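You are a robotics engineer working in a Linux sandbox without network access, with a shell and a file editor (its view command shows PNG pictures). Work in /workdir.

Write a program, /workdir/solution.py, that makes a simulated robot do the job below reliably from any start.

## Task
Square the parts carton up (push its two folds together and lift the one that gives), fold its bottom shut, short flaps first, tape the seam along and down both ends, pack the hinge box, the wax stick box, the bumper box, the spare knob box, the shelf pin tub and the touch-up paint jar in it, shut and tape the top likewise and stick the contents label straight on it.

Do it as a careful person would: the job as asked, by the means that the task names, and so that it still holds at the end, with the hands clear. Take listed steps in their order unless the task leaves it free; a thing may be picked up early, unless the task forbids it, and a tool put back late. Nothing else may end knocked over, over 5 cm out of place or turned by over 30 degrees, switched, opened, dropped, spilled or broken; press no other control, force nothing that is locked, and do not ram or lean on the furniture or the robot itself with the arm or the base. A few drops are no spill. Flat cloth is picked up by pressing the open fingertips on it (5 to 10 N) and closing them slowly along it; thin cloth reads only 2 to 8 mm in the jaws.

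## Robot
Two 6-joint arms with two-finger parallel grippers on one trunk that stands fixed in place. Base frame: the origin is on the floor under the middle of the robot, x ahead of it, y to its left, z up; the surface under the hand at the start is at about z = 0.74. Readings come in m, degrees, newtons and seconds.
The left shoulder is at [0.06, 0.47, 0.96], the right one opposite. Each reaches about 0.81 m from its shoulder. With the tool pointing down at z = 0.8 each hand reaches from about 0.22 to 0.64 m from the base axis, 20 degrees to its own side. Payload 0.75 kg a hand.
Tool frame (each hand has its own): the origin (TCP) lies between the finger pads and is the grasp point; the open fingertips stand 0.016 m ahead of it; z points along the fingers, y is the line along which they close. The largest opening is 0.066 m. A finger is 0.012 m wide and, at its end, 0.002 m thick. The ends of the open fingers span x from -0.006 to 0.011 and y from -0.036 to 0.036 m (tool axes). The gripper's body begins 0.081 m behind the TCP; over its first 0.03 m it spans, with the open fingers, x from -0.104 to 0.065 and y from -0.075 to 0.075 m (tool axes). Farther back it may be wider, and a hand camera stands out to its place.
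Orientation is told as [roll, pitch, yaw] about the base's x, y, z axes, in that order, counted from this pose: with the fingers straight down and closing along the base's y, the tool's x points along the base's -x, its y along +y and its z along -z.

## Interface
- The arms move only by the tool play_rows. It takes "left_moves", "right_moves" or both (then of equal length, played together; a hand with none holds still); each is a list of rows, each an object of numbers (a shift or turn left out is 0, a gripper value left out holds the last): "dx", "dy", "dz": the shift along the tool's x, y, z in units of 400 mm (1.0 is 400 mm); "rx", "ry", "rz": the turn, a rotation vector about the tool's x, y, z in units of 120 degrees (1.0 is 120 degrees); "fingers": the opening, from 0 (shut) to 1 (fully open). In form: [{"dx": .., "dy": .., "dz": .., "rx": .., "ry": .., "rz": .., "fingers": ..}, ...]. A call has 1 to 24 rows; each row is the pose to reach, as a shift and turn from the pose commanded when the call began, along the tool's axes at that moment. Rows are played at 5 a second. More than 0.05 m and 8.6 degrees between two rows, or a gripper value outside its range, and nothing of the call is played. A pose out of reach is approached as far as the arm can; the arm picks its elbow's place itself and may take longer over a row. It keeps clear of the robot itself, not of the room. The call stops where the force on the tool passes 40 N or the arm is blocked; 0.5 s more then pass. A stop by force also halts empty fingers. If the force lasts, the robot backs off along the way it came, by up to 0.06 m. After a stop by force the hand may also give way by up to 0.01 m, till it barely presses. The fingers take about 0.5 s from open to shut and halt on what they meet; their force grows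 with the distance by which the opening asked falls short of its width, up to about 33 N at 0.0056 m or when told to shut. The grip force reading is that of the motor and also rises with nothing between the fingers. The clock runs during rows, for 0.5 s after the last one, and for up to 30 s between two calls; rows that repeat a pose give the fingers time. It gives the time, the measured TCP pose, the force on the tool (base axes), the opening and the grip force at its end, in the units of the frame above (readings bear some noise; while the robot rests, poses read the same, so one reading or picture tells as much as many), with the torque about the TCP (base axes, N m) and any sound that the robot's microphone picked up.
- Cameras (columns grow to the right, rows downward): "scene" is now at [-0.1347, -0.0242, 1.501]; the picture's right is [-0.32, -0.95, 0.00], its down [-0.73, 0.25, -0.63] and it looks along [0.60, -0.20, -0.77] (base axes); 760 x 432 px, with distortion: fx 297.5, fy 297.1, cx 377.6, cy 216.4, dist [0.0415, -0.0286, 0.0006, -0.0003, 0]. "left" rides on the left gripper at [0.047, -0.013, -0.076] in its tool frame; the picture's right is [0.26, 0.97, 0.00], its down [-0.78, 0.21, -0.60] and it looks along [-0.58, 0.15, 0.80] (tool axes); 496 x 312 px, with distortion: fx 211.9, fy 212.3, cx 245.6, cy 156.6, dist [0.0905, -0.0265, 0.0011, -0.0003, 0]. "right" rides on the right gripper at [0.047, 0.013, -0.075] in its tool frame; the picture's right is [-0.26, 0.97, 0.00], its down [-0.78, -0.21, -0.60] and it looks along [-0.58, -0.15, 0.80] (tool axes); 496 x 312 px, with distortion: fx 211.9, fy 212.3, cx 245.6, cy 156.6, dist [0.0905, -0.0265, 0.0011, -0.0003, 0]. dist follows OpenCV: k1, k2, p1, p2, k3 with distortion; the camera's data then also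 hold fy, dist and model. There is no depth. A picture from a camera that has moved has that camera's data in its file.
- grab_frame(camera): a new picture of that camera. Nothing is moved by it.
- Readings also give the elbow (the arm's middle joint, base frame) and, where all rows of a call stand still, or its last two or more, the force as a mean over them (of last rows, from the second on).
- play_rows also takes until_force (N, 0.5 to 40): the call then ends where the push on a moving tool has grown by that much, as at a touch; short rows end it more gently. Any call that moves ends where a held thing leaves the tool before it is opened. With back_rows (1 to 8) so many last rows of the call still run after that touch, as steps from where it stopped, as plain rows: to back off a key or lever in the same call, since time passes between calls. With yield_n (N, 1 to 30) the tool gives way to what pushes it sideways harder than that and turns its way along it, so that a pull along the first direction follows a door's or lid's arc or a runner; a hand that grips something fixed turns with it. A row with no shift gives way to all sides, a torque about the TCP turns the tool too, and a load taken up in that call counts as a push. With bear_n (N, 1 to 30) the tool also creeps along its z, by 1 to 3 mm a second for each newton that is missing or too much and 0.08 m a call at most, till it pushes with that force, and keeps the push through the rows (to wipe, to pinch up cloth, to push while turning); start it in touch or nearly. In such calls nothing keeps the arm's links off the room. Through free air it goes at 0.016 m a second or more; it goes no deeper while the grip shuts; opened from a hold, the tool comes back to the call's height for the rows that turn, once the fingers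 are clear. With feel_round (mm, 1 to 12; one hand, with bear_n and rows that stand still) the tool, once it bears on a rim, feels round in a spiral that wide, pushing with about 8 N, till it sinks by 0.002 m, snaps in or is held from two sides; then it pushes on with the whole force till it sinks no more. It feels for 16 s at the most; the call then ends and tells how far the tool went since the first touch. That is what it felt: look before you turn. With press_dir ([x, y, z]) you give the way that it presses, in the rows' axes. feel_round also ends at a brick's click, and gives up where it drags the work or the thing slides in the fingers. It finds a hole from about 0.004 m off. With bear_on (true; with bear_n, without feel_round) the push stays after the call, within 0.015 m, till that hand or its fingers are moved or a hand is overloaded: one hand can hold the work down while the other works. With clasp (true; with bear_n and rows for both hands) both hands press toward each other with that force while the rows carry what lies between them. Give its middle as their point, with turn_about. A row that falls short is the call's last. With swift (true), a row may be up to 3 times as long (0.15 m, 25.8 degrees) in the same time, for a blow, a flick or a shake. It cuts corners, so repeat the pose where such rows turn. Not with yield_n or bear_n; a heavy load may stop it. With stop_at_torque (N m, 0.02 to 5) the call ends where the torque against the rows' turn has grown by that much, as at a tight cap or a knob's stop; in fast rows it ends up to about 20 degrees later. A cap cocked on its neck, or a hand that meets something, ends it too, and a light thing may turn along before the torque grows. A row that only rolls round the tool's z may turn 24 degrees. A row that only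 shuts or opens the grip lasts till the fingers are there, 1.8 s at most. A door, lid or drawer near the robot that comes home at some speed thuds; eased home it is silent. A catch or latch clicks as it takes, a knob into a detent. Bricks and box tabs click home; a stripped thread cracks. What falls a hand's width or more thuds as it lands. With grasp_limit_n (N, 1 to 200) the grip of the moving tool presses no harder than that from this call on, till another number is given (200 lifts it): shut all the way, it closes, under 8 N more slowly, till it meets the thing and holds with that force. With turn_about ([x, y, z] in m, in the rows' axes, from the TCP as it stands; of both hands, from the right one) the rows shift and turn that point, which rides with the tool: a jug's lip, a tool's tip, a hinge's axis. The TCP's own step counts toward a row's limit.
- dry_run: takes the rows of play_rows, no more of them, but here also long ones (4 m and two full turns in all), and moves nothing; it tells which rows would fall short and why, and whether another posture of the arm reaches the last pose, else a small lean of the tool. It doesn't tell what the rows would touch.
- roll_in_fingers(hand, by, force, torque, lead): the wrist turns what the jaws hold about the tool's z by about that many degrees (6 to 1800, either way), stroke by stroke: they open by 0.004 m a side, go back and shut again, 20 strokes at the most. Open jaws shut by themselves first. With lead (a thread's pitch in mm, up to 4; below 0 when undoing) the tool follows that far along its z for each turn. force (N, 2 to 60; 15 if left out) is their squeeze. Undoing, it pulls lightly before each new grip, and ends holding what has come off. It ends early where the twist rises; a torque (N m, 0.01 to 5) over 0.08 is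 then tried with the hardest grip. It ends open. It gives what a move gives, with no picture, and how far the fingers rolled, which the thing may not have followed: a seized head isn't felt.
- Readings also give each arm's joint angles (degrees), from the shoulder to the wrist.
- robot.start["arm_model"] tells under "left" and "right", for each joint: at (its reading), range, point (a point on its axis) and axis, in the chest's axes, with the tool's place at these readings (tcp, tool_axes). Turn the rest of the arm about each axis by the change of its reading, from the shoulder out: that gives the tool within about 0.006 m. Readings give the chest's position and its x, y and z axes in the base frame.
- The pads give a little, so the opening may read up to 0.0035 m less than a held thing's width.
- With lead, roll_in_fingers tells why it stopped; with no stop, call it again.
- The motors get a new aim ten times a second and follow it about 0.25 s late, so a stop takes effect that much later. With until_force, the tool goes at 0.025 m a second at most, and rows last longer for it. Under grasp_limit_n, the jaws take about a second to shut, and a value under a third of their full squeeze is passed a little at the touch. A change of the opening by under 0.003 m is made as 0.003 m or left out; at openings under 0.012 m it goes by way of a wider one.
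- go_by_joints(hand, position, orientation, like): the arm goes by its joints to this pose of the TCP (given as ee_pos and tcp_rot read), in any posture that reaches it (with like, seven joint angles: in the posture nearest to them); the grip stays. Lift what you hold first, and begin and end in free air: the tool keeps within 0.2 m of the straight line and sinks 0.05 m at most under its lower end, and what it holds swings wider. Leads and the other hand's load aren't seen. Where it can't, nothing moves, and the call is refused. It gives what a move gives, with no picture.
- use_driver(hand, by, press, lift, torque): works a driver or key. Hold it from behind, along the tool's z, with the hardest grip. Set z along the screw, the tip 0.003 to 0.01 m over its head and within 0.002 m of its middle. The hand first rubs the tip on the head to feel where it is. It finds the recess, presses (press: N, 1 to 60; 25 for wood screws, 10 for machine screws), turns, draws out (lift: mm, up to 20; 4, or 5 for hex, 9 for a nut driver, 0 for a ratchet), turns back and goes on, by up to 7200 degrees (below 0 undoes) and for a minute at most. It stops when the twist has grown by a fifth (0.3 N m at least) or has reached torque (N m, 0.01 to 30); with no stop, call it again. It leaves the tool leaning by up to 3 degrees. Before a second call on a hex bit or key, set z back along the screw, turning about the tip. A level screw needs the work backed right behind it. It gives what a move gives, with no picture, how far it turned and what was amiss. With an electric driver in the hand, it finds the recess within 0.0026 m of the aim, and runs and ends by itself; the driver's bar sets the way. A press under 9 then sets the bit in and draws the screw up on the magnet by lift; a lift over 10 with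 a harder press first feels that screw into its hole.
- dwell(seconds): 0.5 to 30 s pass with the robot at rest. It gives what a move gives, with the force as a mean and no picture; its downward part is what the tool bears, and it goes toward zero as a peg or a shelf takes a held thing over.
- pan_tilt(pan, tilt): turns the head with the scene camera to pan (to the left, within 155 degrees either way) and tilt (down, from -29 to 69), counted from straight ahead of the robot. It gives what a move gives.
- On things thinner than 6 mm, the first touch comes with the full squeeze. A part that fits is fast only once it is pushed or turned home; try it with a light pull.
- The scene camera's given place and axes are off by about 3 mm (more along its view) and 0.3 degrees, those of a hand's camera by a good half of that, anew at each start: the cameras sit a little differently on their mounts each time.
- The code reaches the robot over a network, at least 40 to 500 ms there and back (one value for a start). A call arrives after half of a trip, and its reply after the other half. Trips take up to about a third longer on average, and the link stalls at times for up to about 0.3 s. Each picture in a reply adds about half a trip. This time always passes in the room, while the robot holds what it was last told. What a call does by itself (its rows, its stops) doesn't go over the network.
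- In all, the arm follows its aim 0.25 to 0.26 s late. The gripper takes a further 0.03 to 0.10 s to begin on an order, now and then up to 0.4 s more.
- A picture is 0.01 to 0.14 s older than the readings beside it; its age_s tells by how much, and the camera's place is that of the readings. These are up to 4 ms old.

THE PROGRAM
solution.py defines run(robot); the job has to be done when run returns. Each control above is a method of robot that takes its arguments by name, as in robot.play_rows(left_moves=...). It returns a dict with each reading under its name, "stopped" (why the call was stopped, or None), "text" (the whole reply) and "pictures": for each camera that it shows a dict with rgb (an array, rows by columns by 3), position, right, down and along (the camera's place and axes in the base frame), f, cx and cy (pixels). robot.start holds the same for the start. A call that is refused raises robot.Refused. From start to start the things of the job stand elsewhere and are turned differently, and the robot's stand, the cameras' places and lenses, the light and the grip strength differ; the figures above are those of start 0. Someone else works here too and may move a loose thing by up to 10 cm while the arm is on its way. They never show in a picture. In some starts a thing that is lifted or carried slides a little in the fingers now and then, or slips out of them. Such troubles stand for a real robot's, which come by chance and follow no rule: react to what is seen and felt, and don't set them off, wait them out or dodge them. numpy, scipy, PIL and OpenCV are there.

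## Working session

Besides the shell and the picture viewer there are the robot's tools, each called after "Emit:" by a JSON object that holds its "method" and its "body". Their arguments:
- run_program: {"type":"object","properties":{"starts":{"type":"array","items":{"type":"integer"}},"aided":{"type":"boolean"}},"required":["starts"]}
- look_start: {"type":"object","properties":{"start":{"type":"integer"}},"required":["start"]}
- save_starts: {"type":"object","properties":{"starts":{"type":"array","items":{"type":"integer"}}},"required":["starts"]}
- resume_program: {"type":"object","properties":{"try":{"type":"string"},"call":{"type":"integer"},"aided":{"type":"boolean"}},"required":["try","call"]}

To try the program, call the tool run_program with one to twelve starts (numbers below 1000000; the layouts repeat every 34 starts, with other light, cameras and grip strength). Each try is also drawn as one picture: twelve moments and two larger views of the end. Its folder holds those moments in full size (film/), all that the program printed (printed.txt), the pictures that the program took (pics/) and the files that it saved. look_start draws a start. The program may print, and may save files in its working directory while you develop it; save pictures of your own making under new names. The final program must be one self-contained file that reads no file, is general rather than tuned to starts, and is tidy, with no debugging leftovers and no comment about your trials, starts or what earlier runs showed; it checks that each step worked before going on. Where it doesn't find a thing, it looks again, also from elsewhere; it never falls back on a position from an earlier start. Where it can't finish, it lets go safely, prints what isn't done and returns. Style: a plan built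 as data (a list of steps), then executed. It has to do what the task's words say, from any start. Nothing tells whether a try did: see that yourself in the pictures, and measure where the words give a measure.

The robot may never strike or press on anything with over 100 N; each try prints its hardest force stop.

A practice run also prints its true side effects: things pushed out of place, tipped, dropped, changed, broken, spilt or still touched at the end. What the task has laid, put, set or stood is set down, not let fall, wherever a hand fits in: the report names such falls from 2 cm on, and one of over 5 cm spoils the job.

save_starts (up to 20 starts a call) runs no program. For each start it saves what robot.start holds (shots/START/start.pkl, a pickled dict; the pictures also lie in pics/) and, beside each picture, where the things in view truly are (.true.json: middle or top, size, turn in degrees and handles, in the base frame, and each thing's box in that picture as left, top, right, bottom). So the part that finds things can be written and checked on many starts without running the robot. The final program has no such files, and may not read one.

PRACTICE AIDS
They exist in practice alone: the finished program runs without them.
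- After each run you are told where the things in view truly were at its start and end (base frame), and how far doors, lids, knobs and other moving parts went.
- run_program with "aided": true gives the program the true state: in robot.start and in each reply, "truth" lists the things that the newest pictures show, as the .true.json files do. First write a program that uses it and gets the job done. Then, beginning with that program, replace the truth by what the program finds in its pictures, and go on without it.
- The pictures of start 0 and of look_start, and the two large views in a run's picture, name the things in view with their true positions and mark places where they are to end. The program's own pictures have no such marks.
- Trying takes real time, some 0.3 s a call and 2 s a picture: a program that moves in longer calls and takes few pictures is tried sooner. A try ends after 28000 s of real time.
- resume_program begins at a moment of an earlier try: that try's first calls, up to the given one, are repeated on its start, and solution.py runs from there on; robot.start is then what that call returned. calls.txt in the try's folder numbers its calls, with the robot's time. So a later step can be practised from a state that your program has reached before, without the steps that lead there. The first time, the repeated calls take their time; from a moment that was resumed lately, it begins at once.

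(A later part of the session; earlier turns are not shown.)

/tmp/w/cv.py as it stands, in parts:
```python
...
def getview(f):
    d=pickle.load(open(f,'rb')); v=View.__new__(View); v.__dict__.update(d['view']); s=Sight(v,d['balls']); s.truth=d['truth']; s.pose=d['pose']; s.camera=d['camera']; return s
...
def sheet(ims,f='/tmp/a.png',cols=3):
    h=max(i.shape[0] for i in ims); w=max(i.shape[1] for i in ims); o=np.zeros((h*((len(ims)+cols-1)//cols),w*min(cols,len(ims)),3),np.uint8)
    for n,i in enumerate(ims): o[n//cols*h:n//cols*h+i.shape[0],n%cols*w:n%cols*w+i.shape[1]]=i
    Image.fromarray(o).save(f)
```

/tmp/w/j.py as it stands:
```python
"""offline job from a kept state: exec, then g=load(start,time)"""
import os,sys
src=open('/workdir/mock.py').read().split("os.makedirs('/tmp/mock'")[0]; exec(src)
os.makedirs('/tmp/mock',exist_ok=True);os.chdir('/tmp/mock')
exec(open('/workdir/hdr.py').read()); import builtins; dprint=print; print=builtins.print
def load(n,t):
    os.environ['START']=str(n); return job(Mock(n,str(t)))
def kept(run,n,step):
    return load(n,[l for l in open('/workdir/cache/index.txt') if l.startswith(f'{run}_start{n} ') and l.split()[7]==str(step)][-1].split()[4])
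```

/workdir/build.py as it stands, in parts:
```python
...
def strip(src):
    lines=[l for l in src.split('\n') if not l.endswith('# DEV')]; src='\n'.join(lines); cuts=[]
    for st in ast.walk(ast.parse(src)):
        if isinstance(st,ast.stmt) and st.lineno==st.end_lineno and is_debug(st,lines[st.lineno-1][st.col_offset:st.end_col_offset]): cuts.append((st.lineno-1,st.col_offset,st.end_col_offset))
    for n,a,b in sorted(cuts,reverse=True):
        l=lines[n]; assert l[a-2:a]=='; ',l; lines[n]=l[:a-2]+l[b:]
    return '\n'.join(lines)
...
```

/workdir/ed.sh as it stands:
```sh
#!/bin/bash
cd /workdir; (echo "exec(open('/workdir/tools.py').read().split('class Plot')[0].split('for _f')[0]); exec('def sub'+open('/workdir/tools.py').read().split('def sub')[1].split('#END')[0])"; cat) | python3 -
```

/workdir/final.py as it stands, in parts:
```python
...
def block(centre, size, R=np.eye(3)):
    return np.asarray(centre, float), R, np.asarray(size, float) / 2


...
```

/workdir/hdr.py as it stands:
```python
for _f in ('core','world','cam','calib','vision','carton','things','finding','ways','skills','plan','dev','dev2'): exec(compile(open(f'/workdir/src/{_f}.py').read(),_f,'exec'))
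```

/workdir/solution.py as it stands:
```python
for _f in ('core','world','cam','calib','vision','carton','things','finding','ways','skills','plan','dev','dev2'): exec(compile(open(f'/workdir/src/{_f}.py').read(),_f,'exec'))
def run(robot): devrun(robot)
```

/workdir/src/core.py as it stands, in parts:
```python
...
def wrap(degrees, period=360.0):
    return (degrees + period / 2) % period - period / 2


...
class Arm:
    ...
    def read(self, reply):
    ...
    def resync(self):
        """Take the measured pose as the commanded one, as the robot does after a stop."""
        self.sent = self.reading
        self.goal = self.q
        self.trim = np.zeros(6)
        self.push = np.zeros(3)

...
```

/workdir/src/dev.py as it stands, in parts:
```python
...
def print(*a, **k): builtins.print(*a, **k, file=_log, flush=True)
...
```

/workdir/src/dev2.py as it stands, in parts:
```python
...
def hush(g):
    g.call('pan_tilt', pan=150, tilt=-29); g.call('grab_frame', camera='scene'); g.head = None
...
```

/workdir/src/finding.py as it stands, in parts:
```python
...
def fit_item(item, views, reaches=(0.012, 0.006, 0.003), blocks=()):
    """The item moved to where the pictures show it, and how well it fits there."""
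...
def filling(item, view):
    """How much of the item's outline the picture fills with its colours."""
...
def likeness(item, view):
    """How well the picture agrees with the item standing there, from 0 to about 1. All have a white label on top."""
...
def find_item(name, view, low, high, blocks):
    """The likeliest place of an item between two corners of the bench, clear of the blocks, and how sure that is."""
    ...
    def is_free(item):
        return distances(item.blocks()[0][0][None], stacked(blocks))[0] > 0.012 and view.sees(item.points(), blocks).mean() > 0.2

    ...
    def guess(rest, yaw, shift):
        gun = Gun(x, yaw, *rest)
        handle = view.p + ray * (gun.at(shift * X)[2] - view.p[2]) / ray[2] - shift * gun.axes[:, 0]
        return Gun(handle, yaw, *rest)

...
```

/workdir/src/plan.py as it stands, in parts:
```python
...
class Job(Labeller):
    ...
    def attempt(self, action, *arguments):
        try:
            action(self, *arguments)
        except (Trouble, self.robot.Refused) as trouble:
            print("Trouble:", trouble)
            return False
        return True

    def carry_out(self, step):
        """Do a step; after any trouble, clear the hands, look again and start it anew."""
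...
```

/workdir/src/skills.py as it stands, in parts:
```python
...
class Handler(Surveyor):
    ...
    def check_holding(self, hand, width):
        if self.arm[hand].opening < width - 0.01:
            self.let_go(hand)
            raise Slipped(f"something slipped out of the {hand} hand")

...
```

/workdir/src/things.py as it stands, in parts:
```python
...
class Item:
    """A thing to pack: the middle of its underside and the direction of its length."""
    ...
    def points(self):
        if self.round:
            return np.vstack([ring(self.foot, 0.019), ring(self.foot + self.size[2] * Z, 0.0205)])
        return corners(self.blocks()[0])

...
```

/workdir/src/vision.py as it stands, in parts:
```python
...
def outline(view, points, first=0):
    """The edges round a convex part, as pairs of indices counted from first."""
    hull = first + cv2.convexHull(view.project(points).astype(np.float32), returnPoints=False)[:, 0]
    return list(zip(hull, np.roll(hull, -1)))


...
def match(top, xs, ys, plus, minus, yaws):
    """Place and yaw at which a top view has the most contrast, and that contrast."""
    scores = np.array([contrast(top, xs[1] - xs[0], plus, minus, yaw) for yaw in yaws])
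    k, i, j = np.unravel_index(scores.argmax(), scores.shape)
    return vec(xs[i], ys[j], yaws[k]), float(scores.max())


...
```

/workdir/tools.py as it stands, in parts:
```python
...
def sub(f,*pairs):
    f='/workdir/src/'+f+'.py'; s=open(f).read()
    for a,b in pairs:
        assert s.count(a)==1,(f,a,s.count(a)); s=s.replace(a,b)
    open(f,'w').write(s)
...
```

```bash
cd /workdir && cut -c1-200 runs/098_start121/log.txt | head -90; ls runs/098_start121/views | tr '\n' ' '; cat /tmp/w/cv.py
```

```text
== 0 calibrate the arms and cameras t=0 real 0
{'left': np.int64(5), 'right': np.int64(6), 'scene': np.int64(3)} [ 0.4796 -0.2443]
KEEP 0 calibrate the arms and cameras time 102.6 n 59
== 1 find the things t=103 real 143
#68 see label [0. 1.] -0 [0.73 1.  ]
#68 see hinge box [3. 1.] 1 [ 0.89 -1.  ]
#68 see wax stick box [2. 2.] -1 [ 0.77 -1.  ]
#68 see bumper box [4. 3.] -0 [ 0.48 -1.  ]
#68 see spare knob box [0. 0.] 85 [ 0.62 -1.  ]
#68 see shelf pin tub [5. 2.] 0 [ 0.87 -1.  ]
#68 see touch-up paint jar [2. 1.] 0 [ 0.91 -1.  ]
#71 see tape gun  [0.74 1.  ]
#74 see carton at [ 0.409 -0.246] -89.5 angle 2 [0.39 0.92]
KEEP 1 find the things time 132.9 n 74
== 2 set the items aside t=133 real 242
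  grip left 0.0139 9 [0. 0. 0.] [0.385 0.32  0.74 ] 0
#77 see hinge box [1. 1.] -0 [0.95 0.98]
#81 pick l p[0.348 0.142 0.755] e[ -1.   6. -10.] dq[0.3 1.2 0.1 0.2 0.2 0.5] F[ 0. -3.  6.] o0.0661
  there hinge box 0.0
  width 0.0
Trouble: the fingers missed the hinge box
#88 see hinge box [5. 2.] 5 TILT 90 [0.27 0.  ]
#88 see wax stick box [2. 2.] -1 [0.77 0.77]
#88 see bumper box [4. 3.] -0 [0.48 0.56]
#88 see spare knob box [1. 0.] 85 [0.53 0.77]
#88 see shelf pin tub [5. 2.] 0 [0.91 0.92]
#88 see touch-up paint jar [2. 1.] 0 [0.92 0.96]
  grip left 0.0138 19 [0. 0. 0.] [0.385 0.32  0.74 ] 0
#93 see hinge box [-0.  3.] 1 TILT 90 [0.17 0.98]
#97 pick l p[0.345 0.22  0.765] e[0. 1. 0.] dq[ 0.1 -0.1  0.2 -0.1 -0.2  0.2] F[-3.  3. -2.] o0.0661
  there hinge box 0.95
  width 0.0403
Trouble: the fingers missed the hinge box
#103 see hinge box [7. 3.] 6 TILT 90 [0.27 0.97]
#103 see wax stick box [2. 2.] -1 [0.77 0.77]
#103 see bumper box [4. 3.] -0 [0.48 0.56]
#103 see spare knob box [ 1. -0.] 86 [0.47 0.77]
#103 see shelf pin tub [5. 2.] 0 [0.9  0.91]
#103 see touch-up paint jar [2. 1.] 0 [0.92 0.96]
  grip left 0.0138 19 [0. 0. 0.] [0.385 0.32  0.74 ] 0
#105 see hinge box [0. 3.] 1 TILT 90 [0.16 0.96]
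#107 pick l p[0.343 0.22  0.766] e[-2.  1.  1.] dq[-0.  -0.3  0.4 -0.1 -0.1  0.3] F[ 3. -2. -1.] o0.0661
  there hinge box 0.94
  width 0.0403
Trouble: the fingers missed the hinge box
#113 see hinge box [6. 3.] 5 TILT 90 [0.27 0.96]
#113 see wax stick box [2. 2.] -1 [0.77 0.77]
#113 see bumper box [4. 3.] -1 [0.48 0.56]
#113 see spare knob box [2. 0.] 85 [0.64 0.77]
#113 see shelf pin tub [5. 2.] 0 [0.91 0.92]
#113 see touch-up paint jar [2. 1.] 0 [0.91 0.96]
  grip left 0.0138 19 [0. 0. 0.] [0.385 0.32  0.74 ] 0
#115 see hinge box [0. 3.] 0 TILT 90 [0.16 0.94]
#117 pick l p[0.345 0.221 0.766] e[0. 2. 1.] dq[ 0.4 -0.3  0.3 -0.2 -0.   0.6] F[-1.  1. -2.] o0.0661
  there hinge box 0.93
  width 0.0403
Trouble: the fingers missed the hinge box
#123 see hinge box [6. 3.] 5 TILT 90 [0.27 0.96]
#123 see wax stick box [2. 2.] -1 [0.77 0.77]
#123 see bumper box [4. 3.] -1 [0.48 0.55]
#123 see spare knob box [ 1. -0.] 85 [0.58 0.77]
#123 see shelf pin tub [5. 1.] 0 [0.91 0.92]
#123 see touch-up paint jar [2. 1.] 0 [0.91 0.96]
  grip left 0.0138 19 [0. 0. 0.] [0.385 0.32  0.74 ] 0
#126 see hinge box [0. 4.] 0 TILT 90 [0.17 0.93]
#129 pick l p[0.344 0.22  0.766] e[-0.  0.  1.] dq[ 0.  -0.1 -0.  -0.2  0.3  0.2] F[-1.  3. -0.] o0.0661
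  there hinge box 0.91
  width 0.0403
Trouble: the fingers missed the hinge box
#135 see hinge box [7. 3.] 3 TILT 90 [0.29 0.96]
#135 see wax stick box [2. 2.] -1 [0.77 0.77]
#135 see bumper box [4. 3.] -1 [0.46 0.54]
#135 see spare knob box [2. 0.] 86 [0.65 0.77]
#135 see shelf pin tub [5. 2.] 0 [0.91 0.92]
#135 see touch-up paint jar [2. 1.] 0 [0.91 0.95]
FAILED 2
0005s.pkl 0008s.pkl 0011s.pkl 0014l.pkl 0017l.pkl 0020l.pkl 0023l.pkl 0027l.pkl 0030l.pkl 0033l.pkl 0038r.pkl 0041r.pkl 0044r.pkl 0047r.pkl 0051r.pkl 0054r.pkl 0057r.pkl 0062s.pkl 0065s.pkl 0068s.pkl 0071s.pkl 0074s.pkl 0077l.pkl 0082l.pkl 0088s.pkl 0093l.pkl 0098l.pkl 0103s.pkl 0105l.pkl 0108l.pkl 0113s.pkl 0115l.pkl 0118l.pkl 0123s.pkl 0126l.pkl 0130l.pkl 0135s.pkl exec(open('/tmp/w/j.py').read())
from PIL import Image
def draw(im,v,P,edges,c=(255,0,255),k=1):
    for a,b in edges:
        px=v.project(np.linspace(P[a],P[b],8))
        if (px>-500).all(): cv2.polylines(im,[(((px+.5)*k-.5)*16).astype(np.int32)],False,c,1,cv2.LINE_AA,4)
class G: pass
def getview(f):
    d=pickle.load(open(f,'rb')); v=View.__new__(View); v.__dict__.update(d['view']); s=Sight(v,d['balls']); s.truth=d['truth']; s.pose=d['pose']; s.camera=d['camera']; return s
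def truecarton(v):
    g=G(); g.fresh=T=v.truth; c,u,a,m,th=box_truth(g,False)
    stance=LYING if abs(a[2])<.5 else ON_FLAPS if c[2]>.84 else UPRIGHT; end='top' if stance==UPRIGHT else 'bottom'
    fl=[np.mean([T[n]['now'] for n in (f'{s} {end} flap' for s in ss) if n in T] or [84]) for ss in (('left','right'),('front','back'))]
    K=Carton(c,azimuth(u),stance,fl); return Carton(c,azimuth(u),stance,fl,(90-th)*np.sign(np.cross(K.up,u)@m))
def crop(v,P,k=4,pad=15):
    px=v.project(P); lo=np.maximum(px.min(0)-pad,0).astype(int); hi=(px.max(0)+pad).astype(int)
    return cv2.resize(v.rgb,None,fx=k,fy=k,interpolation=cv2.INTER_CUBIC),(slice(lo[1]*k,hi[1]*k),slice(lo[0]*k,hi[0]*k))
def dots(im,v,K,k,c):
    w,at,n=edge_points(v,K.points(),K.edges(),K.blocks())
    for p in at: cv2.circle(im,tuple((((p+.5)*k-.5)*16).astype(int).tolist()),16,c,-1,cv2.LINE_AA,4)
def sheet(ims,f='/tmp/a.png',cols=3):
    h=max(i.shape[0] for i in ims); w=max(i.shape[1] for i in ims); o=np.zeros((h*((len(ims)+cols-1)//cols),w*min(cols,len(ims)),3),np.uint8)
    for n,i in enumerate(ims): o[n//cols*h:n//cols*h+i.shape[0],n%cols*w:n%cols*w+i.shape[1]]=i
    Image.fromarray(o).save(f)
```

```bash
cd /workdir && cat > /tmp/w/t90.py <<'E'
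exec(open('/tmp/w/cv.py').read())
D='/workdir/runs/098_start121/views/'
ims=[]
for n in ('0077l','0082l','0093l','0098l'):
    v=getview(D+n+'.pkl'); ims.append(v.rgb); print(n, v.truth.get('hinge box'))
sheet(ims,cols=2)
E
python3 /tmp/w/t90.py; sed -n 74,84p runs/098_start121/calls.txt; grep -l "TILT" runs/09*/log.txt runs/08[5-9]*/log.txt; grep -h "pick [lr]" runs/09[1238]*/log.txt | sed 's/.* e\[\([^]]*\)\].*/\1/' | awk '{if ($3<-5||$3>5||$1>5||$1<-5||$2>5||$2<-5) print}' | head -20;  grep -h "pick [lr]" runs/09[1238]*/log.txt | wc -l
```

```text
0077l {'name': 'hinge box', 'centre': [0.349, 0.135, 0.76], 'size': [0.078, 0.044, 0.04], 'yaw': 8.0, 'tilt': 0, 'foot_top_z': [0.74, 0.78]}
0082l {'name': 'hinge box', 'centre': [0.339, 0.216, 0.762], 'size': [0.078, 0.044, 0.04], 'yaw': 15.0, 'tilt': 90, 'foot_top_z': [0.74, 0.784]}
0093l {'name': 'hinge box', 'centre': [0.339, 0.217, 0.762], 'size': [0.078, 0.044, 0.04], 'yaw': 14.0, 'tilt': 90, 'foot_top_z': [0.74, 0.784]}
0098l {'name': 'hinge box', 'centre': [0.339, 0.217, 0.762], 'size': [0.078, 0.044, 0.04], 'yaw': 14.0, 'tilt': 90, 'foot_top_z': [0.74, 0.784]}
74 132.9 s grab_frame
75 139.4 s play_rows
76 140.5 s play_rows
77 140.6 s grab_frame
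78 143.5 s play_rows
79 144.7 s play_rows
80 146.3 s play_rows
81 147.5 s play_rows
82 147.5 s grab_frame
83 149.4 s play_rows
84 150.8 s play_rows
runs/098_start121/log.txt
runs/085_start10/log.txt
runs/085_start13/log.txt
runs/085_start16/log.txt
 0.  2. -7.
-1.  0. -6.
 -1.   6. -10.
624
```

View /tmp/a.png

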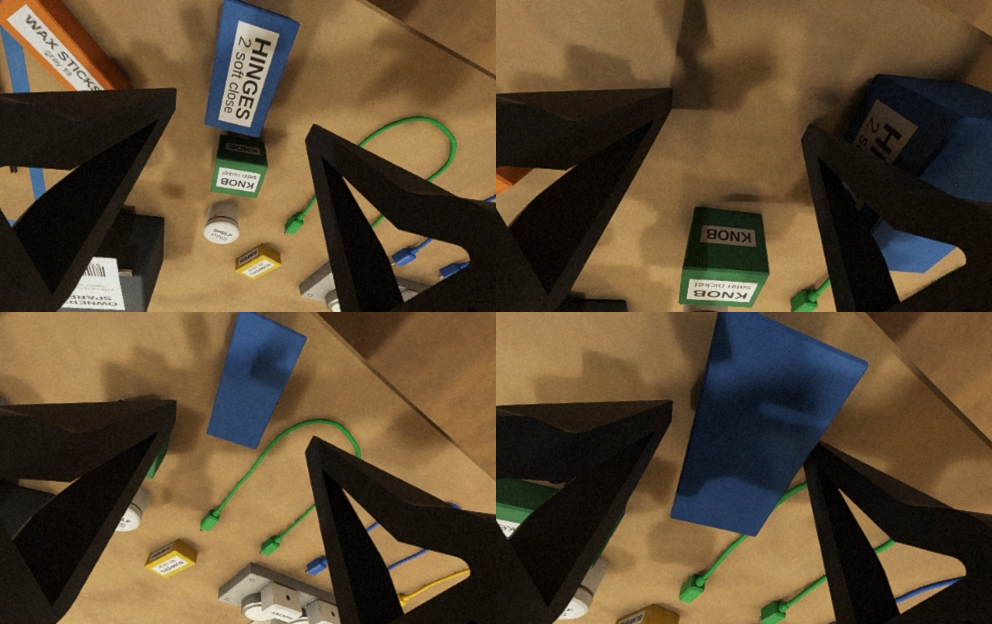

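```bash
cd /workdir && ./ed.sh <<'E'
sub('things',('''        self.size = vec(*ITEMS[name][1]) if size is None else size
''','''        self.size = vec(*ITEMS[name][1]) if size is None else size

    @property
    def upright(self):
        return self.size[2] == ITEMS[self.name][1][2]

    def on_its_side(self):
        return Item(self.name, self.foot, self.yaw, self.size[[0, 2, 1]])
'''))
sub('finding',('''        return [(item.tint, outline(view, points[4:], 4))] + [("grey", outline(view, points[:4]))] * (item.name in (HINGES, WAX, BUMPERS))
''','''        labelled = item.upright and item.name in (HINGES, WAX, BUMPERS)
        return [(item.tint, outline(view, points[4:], 4))] + [("grey", outline(view, points[:4]))] * labelled
'''),
('''        return (filling(item, view) - around) * (0.5 + 0.5 * top)
''','''        return (filling(item, view) - around) * (0.5 + 0.5 * top if item.upright else 0.6 - 0.4 * top)
'''),
('''            fitted, share = fit_item(guess, [view], blocks=blocks)
            if is_free(fitted):
                options = sorted(options + [(share * likeness(fitted, view), fitted)], key=lambda option: option[0])
''','''            for shape in [guess] + [guess.on_its_side()] * (not guess.round and likeness(guess, view) < 0.6):
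                fitted, share = fit_item(shape, [view], blocks=blocks)
                if is_free(fitted):
                    options = sorted(options + [(share * likeness(fitted, view), fitted)], key=lambda option: option[0])
'''),
('''All have a white label on top."""''','''Upright, all have a white label on top."""'''))
sub('skills',('if not min(seen.size[:2]) - 0.0035 - 0.002 * seen.round < width','if not min(seen.size[:2 if seen.round else 3]) - 0.0035 - 0.002 * seen.round < width'),
('self.check_holding(hand, seen.size[1])','self.check_holding(hand)'),
('''    def check_holding(self, hand, width):
        if self.arm[hand].opening < width - 0.01:''','''    def check_holding(self, hand):
        if self.arm[hand].opening < 0.012:'''),
('self.check_holding(hand, item.size[1])','self.check_holding(hand)'),
('self.check_holding(R, 0.022)','self.check_holding(R)'),
('''            self.check_holding(L, item.size[1])
            if self.lower_in''','''            self.check_holding(L)
            if self.lower_in'''),
('self.check_holding(L, item.size[1])','self.check_holding(L)'))
E
grep -n check_holding src/skills.py; cat /tmp/w/j.py; ls /tmp/w/*.py | wc -l; grep -l find_item /tmp/w/*.py
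```

```text
200:        self.check_holding(hand)
203:    def check_holding(self, hand):
218:        self.check_holding(hand)
554:        self.check_holding(R)
764:            self.check_holding(L)
772:        self.check_holding(L)
"""offline job from a kept state: exec, then g=load(start,time)"""
import os,sys
src=open('/workdir/mock.py').read().split("os.makedirs('/tmp/mock'")[0]; exec(src)
os.makedirs('/tmp/mock',exist_ok=True);os.chdir('/tmp/mock')
exec(open('/workdir/hdr.py').read()); import builtins; dprint=print; print=builtins.print
def load(n,t):
    os.environ['START']=str(n); return job(Mock(n,str(t)))
def kept(run,n,step):
    return load(n,[l for l in open('/workdir/cache/index.txt') if l.startswith(f'{run}_start{n} ') and l.split()[7]==str(step)][-1].split()[4])
104
/tmp/w/t15.py
/tmp/w/t16.py
/tmp/w/t24.py
/tmp/w/t25.py
/tmp/w/t31.py
/tmp/w/t32.py
/tmp/w/t7.py
/tmp/w/t78.py
/tmp/w/t8.py
/tmp/w/t9.py
/tmp/w/v2.py
/tmp/w/v5.py
```

```bash
cd /workdir && cat > /tmp/w/t91.py <<'E'
exec(open('/tmp/w/cv.py').read())
import re
far=[block((5,5,5),(.1,.1,.1))]
for run in sys.argv[1:]:
    D=f'/workdir/runs/{run}/'; bad=0; n=0
    for l in open(D+'log.txt'):
        m=re.match(r'#(\d+) see (hinge box|wax stick box|bumper box|spare knob box) ',l)
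        if not m: continue
        f=glob.glob(D+f'views/{int(m[1]):04d}?.pkl')
        if not f: continue
        v=getview(f[0]); t=v.truth.get(m[2])
        if not t or t['centre'][2]>.77: continue
        c=vec(*t['centre'][:2],TABLE)
        if v.camera=='scene' and not t['tilt'] and n%3: n+=1; continue
        it,sure=find_item(m[2],v,c-.13,c+.13,far); n+=1
        if t['tilt'] or not it.upright: print(run,m[1],v.camera,m[2],'tilt',t['tilt'],'upright',it.upright,((it.foot-c)[:2]*1000).round(),round(wrap(it.yaw-t['yaw'],180)),round(sure,2),'|',l.strip()[-28:])
    print(run,n)
E
time python3 /tmp/w/t91.py 098_start121 098_start141 098_start142 098_start146 & time python3 /tmp/w/t91.py 098_start143 098_start144 098_start150 098_start147; wait
```

```text
Traceback (most recent call last):
  File "/tmp/w/t91.py", line 15, in <module>
    it,sure=find_item(m[2],v,c-.13,c+.13,far); n+=1
            ~~~~~~~~~^^^^^^^^^^^^^^^^^^^^^^^^
  File "finding", line 66, in find_item
TypeError: can't multiply sequence by non-int of type 'numpy.bool'
Traceback (most recent call last):
  File "/tmp/w/t91.py", line 15, in <module>
    it,sure=find_item(m[2],v,c-.13,c+.13,far); n+=1
            ~~~~~~~~~^^^^^^^^^^^^^^^^^^^^^^^^
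  File "finding", line 66, in find_item
TypeError: can't multiply sequence by non-int of type 'numpy.bool'

real	0m3.770s
user	0m2.111s
sys	0m0.256s

real	0m4.107s
user	0m4.155s
sys	0m0.518s
```

```bash
cd /workdir && ./ed.sh <<'E'
sub('things',('return self.size[2] == ITEMS[self.name][1][2]','return bool(self.size[2] == ITEMS[self.name][1][2])'))
sub('finding',('for shape in [guess] + [guess.on_its_side()] * (not guess.round and likeness(guess, view) < 0.6):','for shape in [guess] if guess.round or likeness(guess, view) > 0.6 else [guess, guess.on_its_side()]:'))
E
time python3 /tmp/w/t91.py 098_start121 098_start141 098_start142 098_start146 & time python3 /tmp/w/t91.py 098_start143 098_start144 098_start150 098_start147; wait
```

```text
098_start143 25
098_start144 18
098_start150 28
098_start147 20
098_start121 88 scene hinge box tilt 90 upright False [5. 2.] 3 0.55 | 5. 2.] 5 TILT 90 [0.27 0.  ]
098_start121 93 left hinge box tilt 90 upright False [-0.  1.] 0 0.57 | .  3.] 1 TILT 90 [0.17 0.98]
098_start121 103 scene hinge box tilt 90 upright False [6. 3.] 3 0.58 | 7. 3.] 6 TILT 90 [0.27 0.97]
098_start121 105 left hinge box tilt 90 upright False [0. 1.] 0 0.57 | 0. 3.] 1 TILT 90 [0.16 0.96]
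098_start121 113 scene hinge box tilt 90 upright False [5. 2.] 2 0.55 | 6. 3.] 5 TILT 90 [0.27 0.96]
098_start121 115 left hinge box tilt 90 upright False [0. 1.] 0 0.56 | 0. 3.] 0 TILT 90 [0.16 0.94]
098_start121 123 scene hinge box tilt 90 upright False [5. 3.] 3 0.58 | 6. 3.] 5 TILT 90 [0.27 0.96]
098_start121 126 left hinge box tilt 90 upright False [0. 2.] 0 0.57 | 0. 4.] 0 TILT 90 [0.17 0.93]
098_start121 135 scene hinge box tilt 90 upright False [5. 3.] 3 0.58 | 7. 3.] 3 TILT 90 [0.29 0.96]
098_start121 29
098_start141 25
098_start142 25
098_start146 28
real	1m20.971s
user	0m49.014s
sys	0m0.511s

real	1m26.396s
user	0m55.016s
sys	0m0.651s
```

```bash
cd /workdir && cat hdr.py - > solution.py <<'E'
def run(robot):
    robot.kept_time = 132.9
    g = job(robot)
    for a in g.arm.values(): a.resync()
    g.head = None
    for action in ((Job.empty_hands,), (Job.rest,), (Job.look_round,)): g.attempt(*action)
    if g.items[HINGES].upright: return hush(g)
    for s in PLAN[2:21]:
        print('==', s.what)
        if not g.carry_out(s): break
    hush(g)
E
sed -n 84,89p runs/098_start121/calls.txt
```

```text
84 150.8 s play_rows
85 154.7 s play_rows
86 156.1 s pan_tilt
87 157.2 s dwell
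88 157.3 s grab_frame
89 167.9 s play_rows
```

Emit:
{"method": "resume_program", "body": {"try": "098_start121", "call": 85, "aided": true}}

```text
start 121: the program ran to its end; ended at 1321 s after 640 calls; force stops 1, the hardest at 48 N; side effects: none; picture: runs/099_start121/film.png
truly, at the start (base frame, m): parts carton middle [0.409, -0.161, 0.742], turned -89.0 degrees; hinge box middle [0.349, 0.135, 0.76], turned 8.0 degrees; parts carton inside top [0.364, -0.162, 0.828], turned -89.0 degrees; wax stick box middle [0.392, 0.019, 0.751], turned 49.0 degrees; bumper box middle [0.605, 0.265, 0.75], turned -19.0 degrees; spare knob box middle [0.433, 0.163, 0.76], turned -79.0 degrees; shelf pin tub middle [0.525, 0.179, 0.757], turned 83.0 degrees; touch-up paint jar middle [0.486, 0.052, 0.761], turned -14.0 degrees; contents label middle [0.599, 0.057, 0.815], turned -80.0 degrees; green light lead middle [0.396, 0.32, 0.743]; parts carton left bottom flap middle [0.319, -0.127, 0.749], turned to 0.0 degrees (shut 90.0, open 0.0); parts carton left wall middle [0.408, -0.126, 0.749], turned to 2.0 degrees (shut 90.0, open 0.0); green plug middle [0.506, 0.272, 0.747], turned -90.0 degrees; parts carton front bottom flap middle [0.315, -0.162, 0.742], turned to 0.0 degrees (shut 90.0, open 0.0); parts carton left top flap middle [0.498, -0.125, 0.749], turned to 0.0 degrees (shut 90.0, open 0.0); green plug middle [0.506, 0.368, 0.747], turned -90.0 degrees
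truly, at the end (base frame, m): parts carton middle [0.483, -0.102, 0.792], turned -64.0 degrees; hinge box middle [0.363, -0.165, 0.767], turned -62.0 degrees; wax stick box middle [0.377, -0.068, 0.758], turned -64.0 degrees; bumper box middle [0.44, -0.221, 0.757], turned -64.0 degrees; spare knob box middle [0.374, -0.16, 0.81], turned -154.0 degrees; shelf pin tub middle [0.453, -0.146, 0.763], turned -16.0 degrees; touch-up paint jar middle [0.437, -0.105, 0.766], turned -88.0 degrees; contents label middle [0.599, 0.057, 0.815], turned -80.0 degrees; parts carton back top flap middle [0.355, -0.164, 0.872], turned to 47.4 degrees (shut 90.0, open 0.0); parts carton front top flap middle [0.454, -0.116, 0.872], turned to 48.7 degrees (shut 90.0, open 0.0); parts carton left top flap middle [0.37, -0.069, 0.841], turned to 87.3 degrees (shut 90.0, open 0.0); parts carton back wall middle [0.326, -0.178, 0.792], turned to 90.2 degrees (shut 90.0, open 0.0); parts carton left wall middle [0.352, -0.03, 0.792], turned to 89.8 degrees (shut 90.0, open 0.0); parts carton right top flap middle [0.439, -0.211, 0.841], turned to 87.2 degrees (shut 90.0, open 0.0); parts carton left bottom flap middle [0.37, -0.069, 0.745], turned to 89.7 degrees (shut 90.0, open 0.0); parts carton front bottom flap middle [0.444, -0.12, 0.742], turned to 90.0 degrees (shut 90.0, open 0.0)
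truly, parts that move: parts carton left bottom flap turns from 90 (shut) to 0 (open) degrees: 0 at the start, 0 to 139.3 on the way, 89.7 at the end; parts carton left wall turns from 90 (shut) to 0 (open) degrees: 2 at the start, 2 to 135 on the way, 89.8 at the end; parts carton front bottom flap turns from 90 (shut) to 0 (open) degrees: 0 at the start, 0 to 90.3 on the way, 90 at the end; parts carton left top flap turns from 90 (shut) to 0 (open) degrees: 0 at the start, 0 to 139.1 on the way, 87.3 at the end; parts carton front top flap turns from 90 (shut) to 0 (open) degrees: 0 at the start, -1.4 to 86.4 on the way, 48.7 at the end; parts carton back bottom flap turns from 90 (shut) to 0 (open) degrees: 0 at the start, 0 to 90.3 on the way, 90 at the end; parts carton back wall turns from 90 (shut) to 0 (open) degrees: 178 at the start, 45 to 178 on the way, 90.2 at the end; parts carton back top flap turns from 90 (shut) to 0 (open) degrees: 0 at the start, -0.1 to 84.2 on the way, 47.4 at the end
```

```bash
cd /workdir; grep -n "Trouble\|stopped\|IN \|inside" runs/099_start121/log.txt | cut -c1-180; cat build.py; python3 build.py; wc final.py
```

```text
73:   >> 211 ['stopped in row 16 (right hand): the force on the tool passed its limit at 48 N (the readings are from after the stop); the commanded pose is now the m']
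149:   >> 321 ['stopped in row 5 (right hand): the held thing left the tool; the commanded pose is now the measured one']
150:Trouble: something slipped out of the right hand
259:  inside 0.8421052631578947
260:   IN wax stick box du1 da2 yaw-0 tilt0 [ 7. 29.]
272:  inside 0.9836065573770492
273:   IN bumper box du-1 da3 yaw1 tilt0 [ 7. 27.]
285:  inside 1.0
286:   IN hinge box du-0 da6 yaw2 tilt90 [ 4. 51.]
298:  inside 0.9
299:   IN touch-up paint jar du5 da1 yaw-24 tilt6 [ 3. 50.]
311:  inside 0.75
312:   IN shelf pin tub du-0 da-2 yaw48 tilt8 [ 2. 44.]
324:  inside 0.6176470588235294
325:   IN spare knob box du1 da3 yaw-90 tilt3 [48. 91.]
"""src/*.py -> final.py, without the development lines"""
import ast,re
FILES='core cam world calib vision carton things finding ways skills plan'.split()
DEBUG={'show','carton','box_truth','check','in_carton','label_true','true_grip','gun_true'}
HEAD='''"""Square a carton up, shut and tape its bottom, pack six items in it, shut and tape its top, and label it.

The arms and cameras are first calibrated on the taped rectangle of the bench. Each thing is then found by fitting its
shape to the pictures. PLAN, at the end, lists the steps; each one looks before it acts and checks what it has done.
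Lengths are in metres, angles in degrees (those of joints in radians), forces in newtons.
"""
'''
def is_debug(st,text):
    if not (isinstance(st,ast.Expr) and isinstance(st.value,ast.Call)): return False
    f=st.value.func
    if isinstance(f,ast.Name): return f.id in DEBUG or f.id=='print' and not text.startswith(('print("','print(f"'))
    return text in ('self.look(R)','self.look(L)')
def strip(src):
    lines=[l for l in src.split('\n') if not l.endswith('# DEV')]; src='\n'.join(lines); cuts=[]
    for st in ast.walk(ast.parse(src)):
        if isinstance(st,ast.stmt) and st.lineno==st.end_lineno and is_debug(st,lines[st.lineno-1][st.col_offset:st.end_col_offset]): cuts.append((st.lineno-1,st.col_offset,st.end_col_offset))
    for n,a,b in sorted(cuts,reverse=True):
        l=lines[n]; assert l[a-2:a]=='; ',l; lines[n]=l[:a-2]+l[b:]
    return '\n'.join(lines)
out=HEAD+''.join(strip(open(f'/workdir/src/{f}.py').read()) for f in FILES)
out=re.sub(r'\n{4,}','\n\n\n',out); ast.parse(out); open('/workdir/final.py','w').write(out)
for n,l in enumerate(out.split('\n')):
    if re.search(r'; (?![^"]*")',l) and '#' not in l or len(l)>150: print('look',n+1,l[:170])
print(out.count('\n'),'lines',len(out),'bytes')
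look 4 shape to the pictures. PLAN, at the end, lists the steps; each one looks before it acts and checks what it has done.
2732 lines 131684 bytes
  2732  16312 131684 final.py
```

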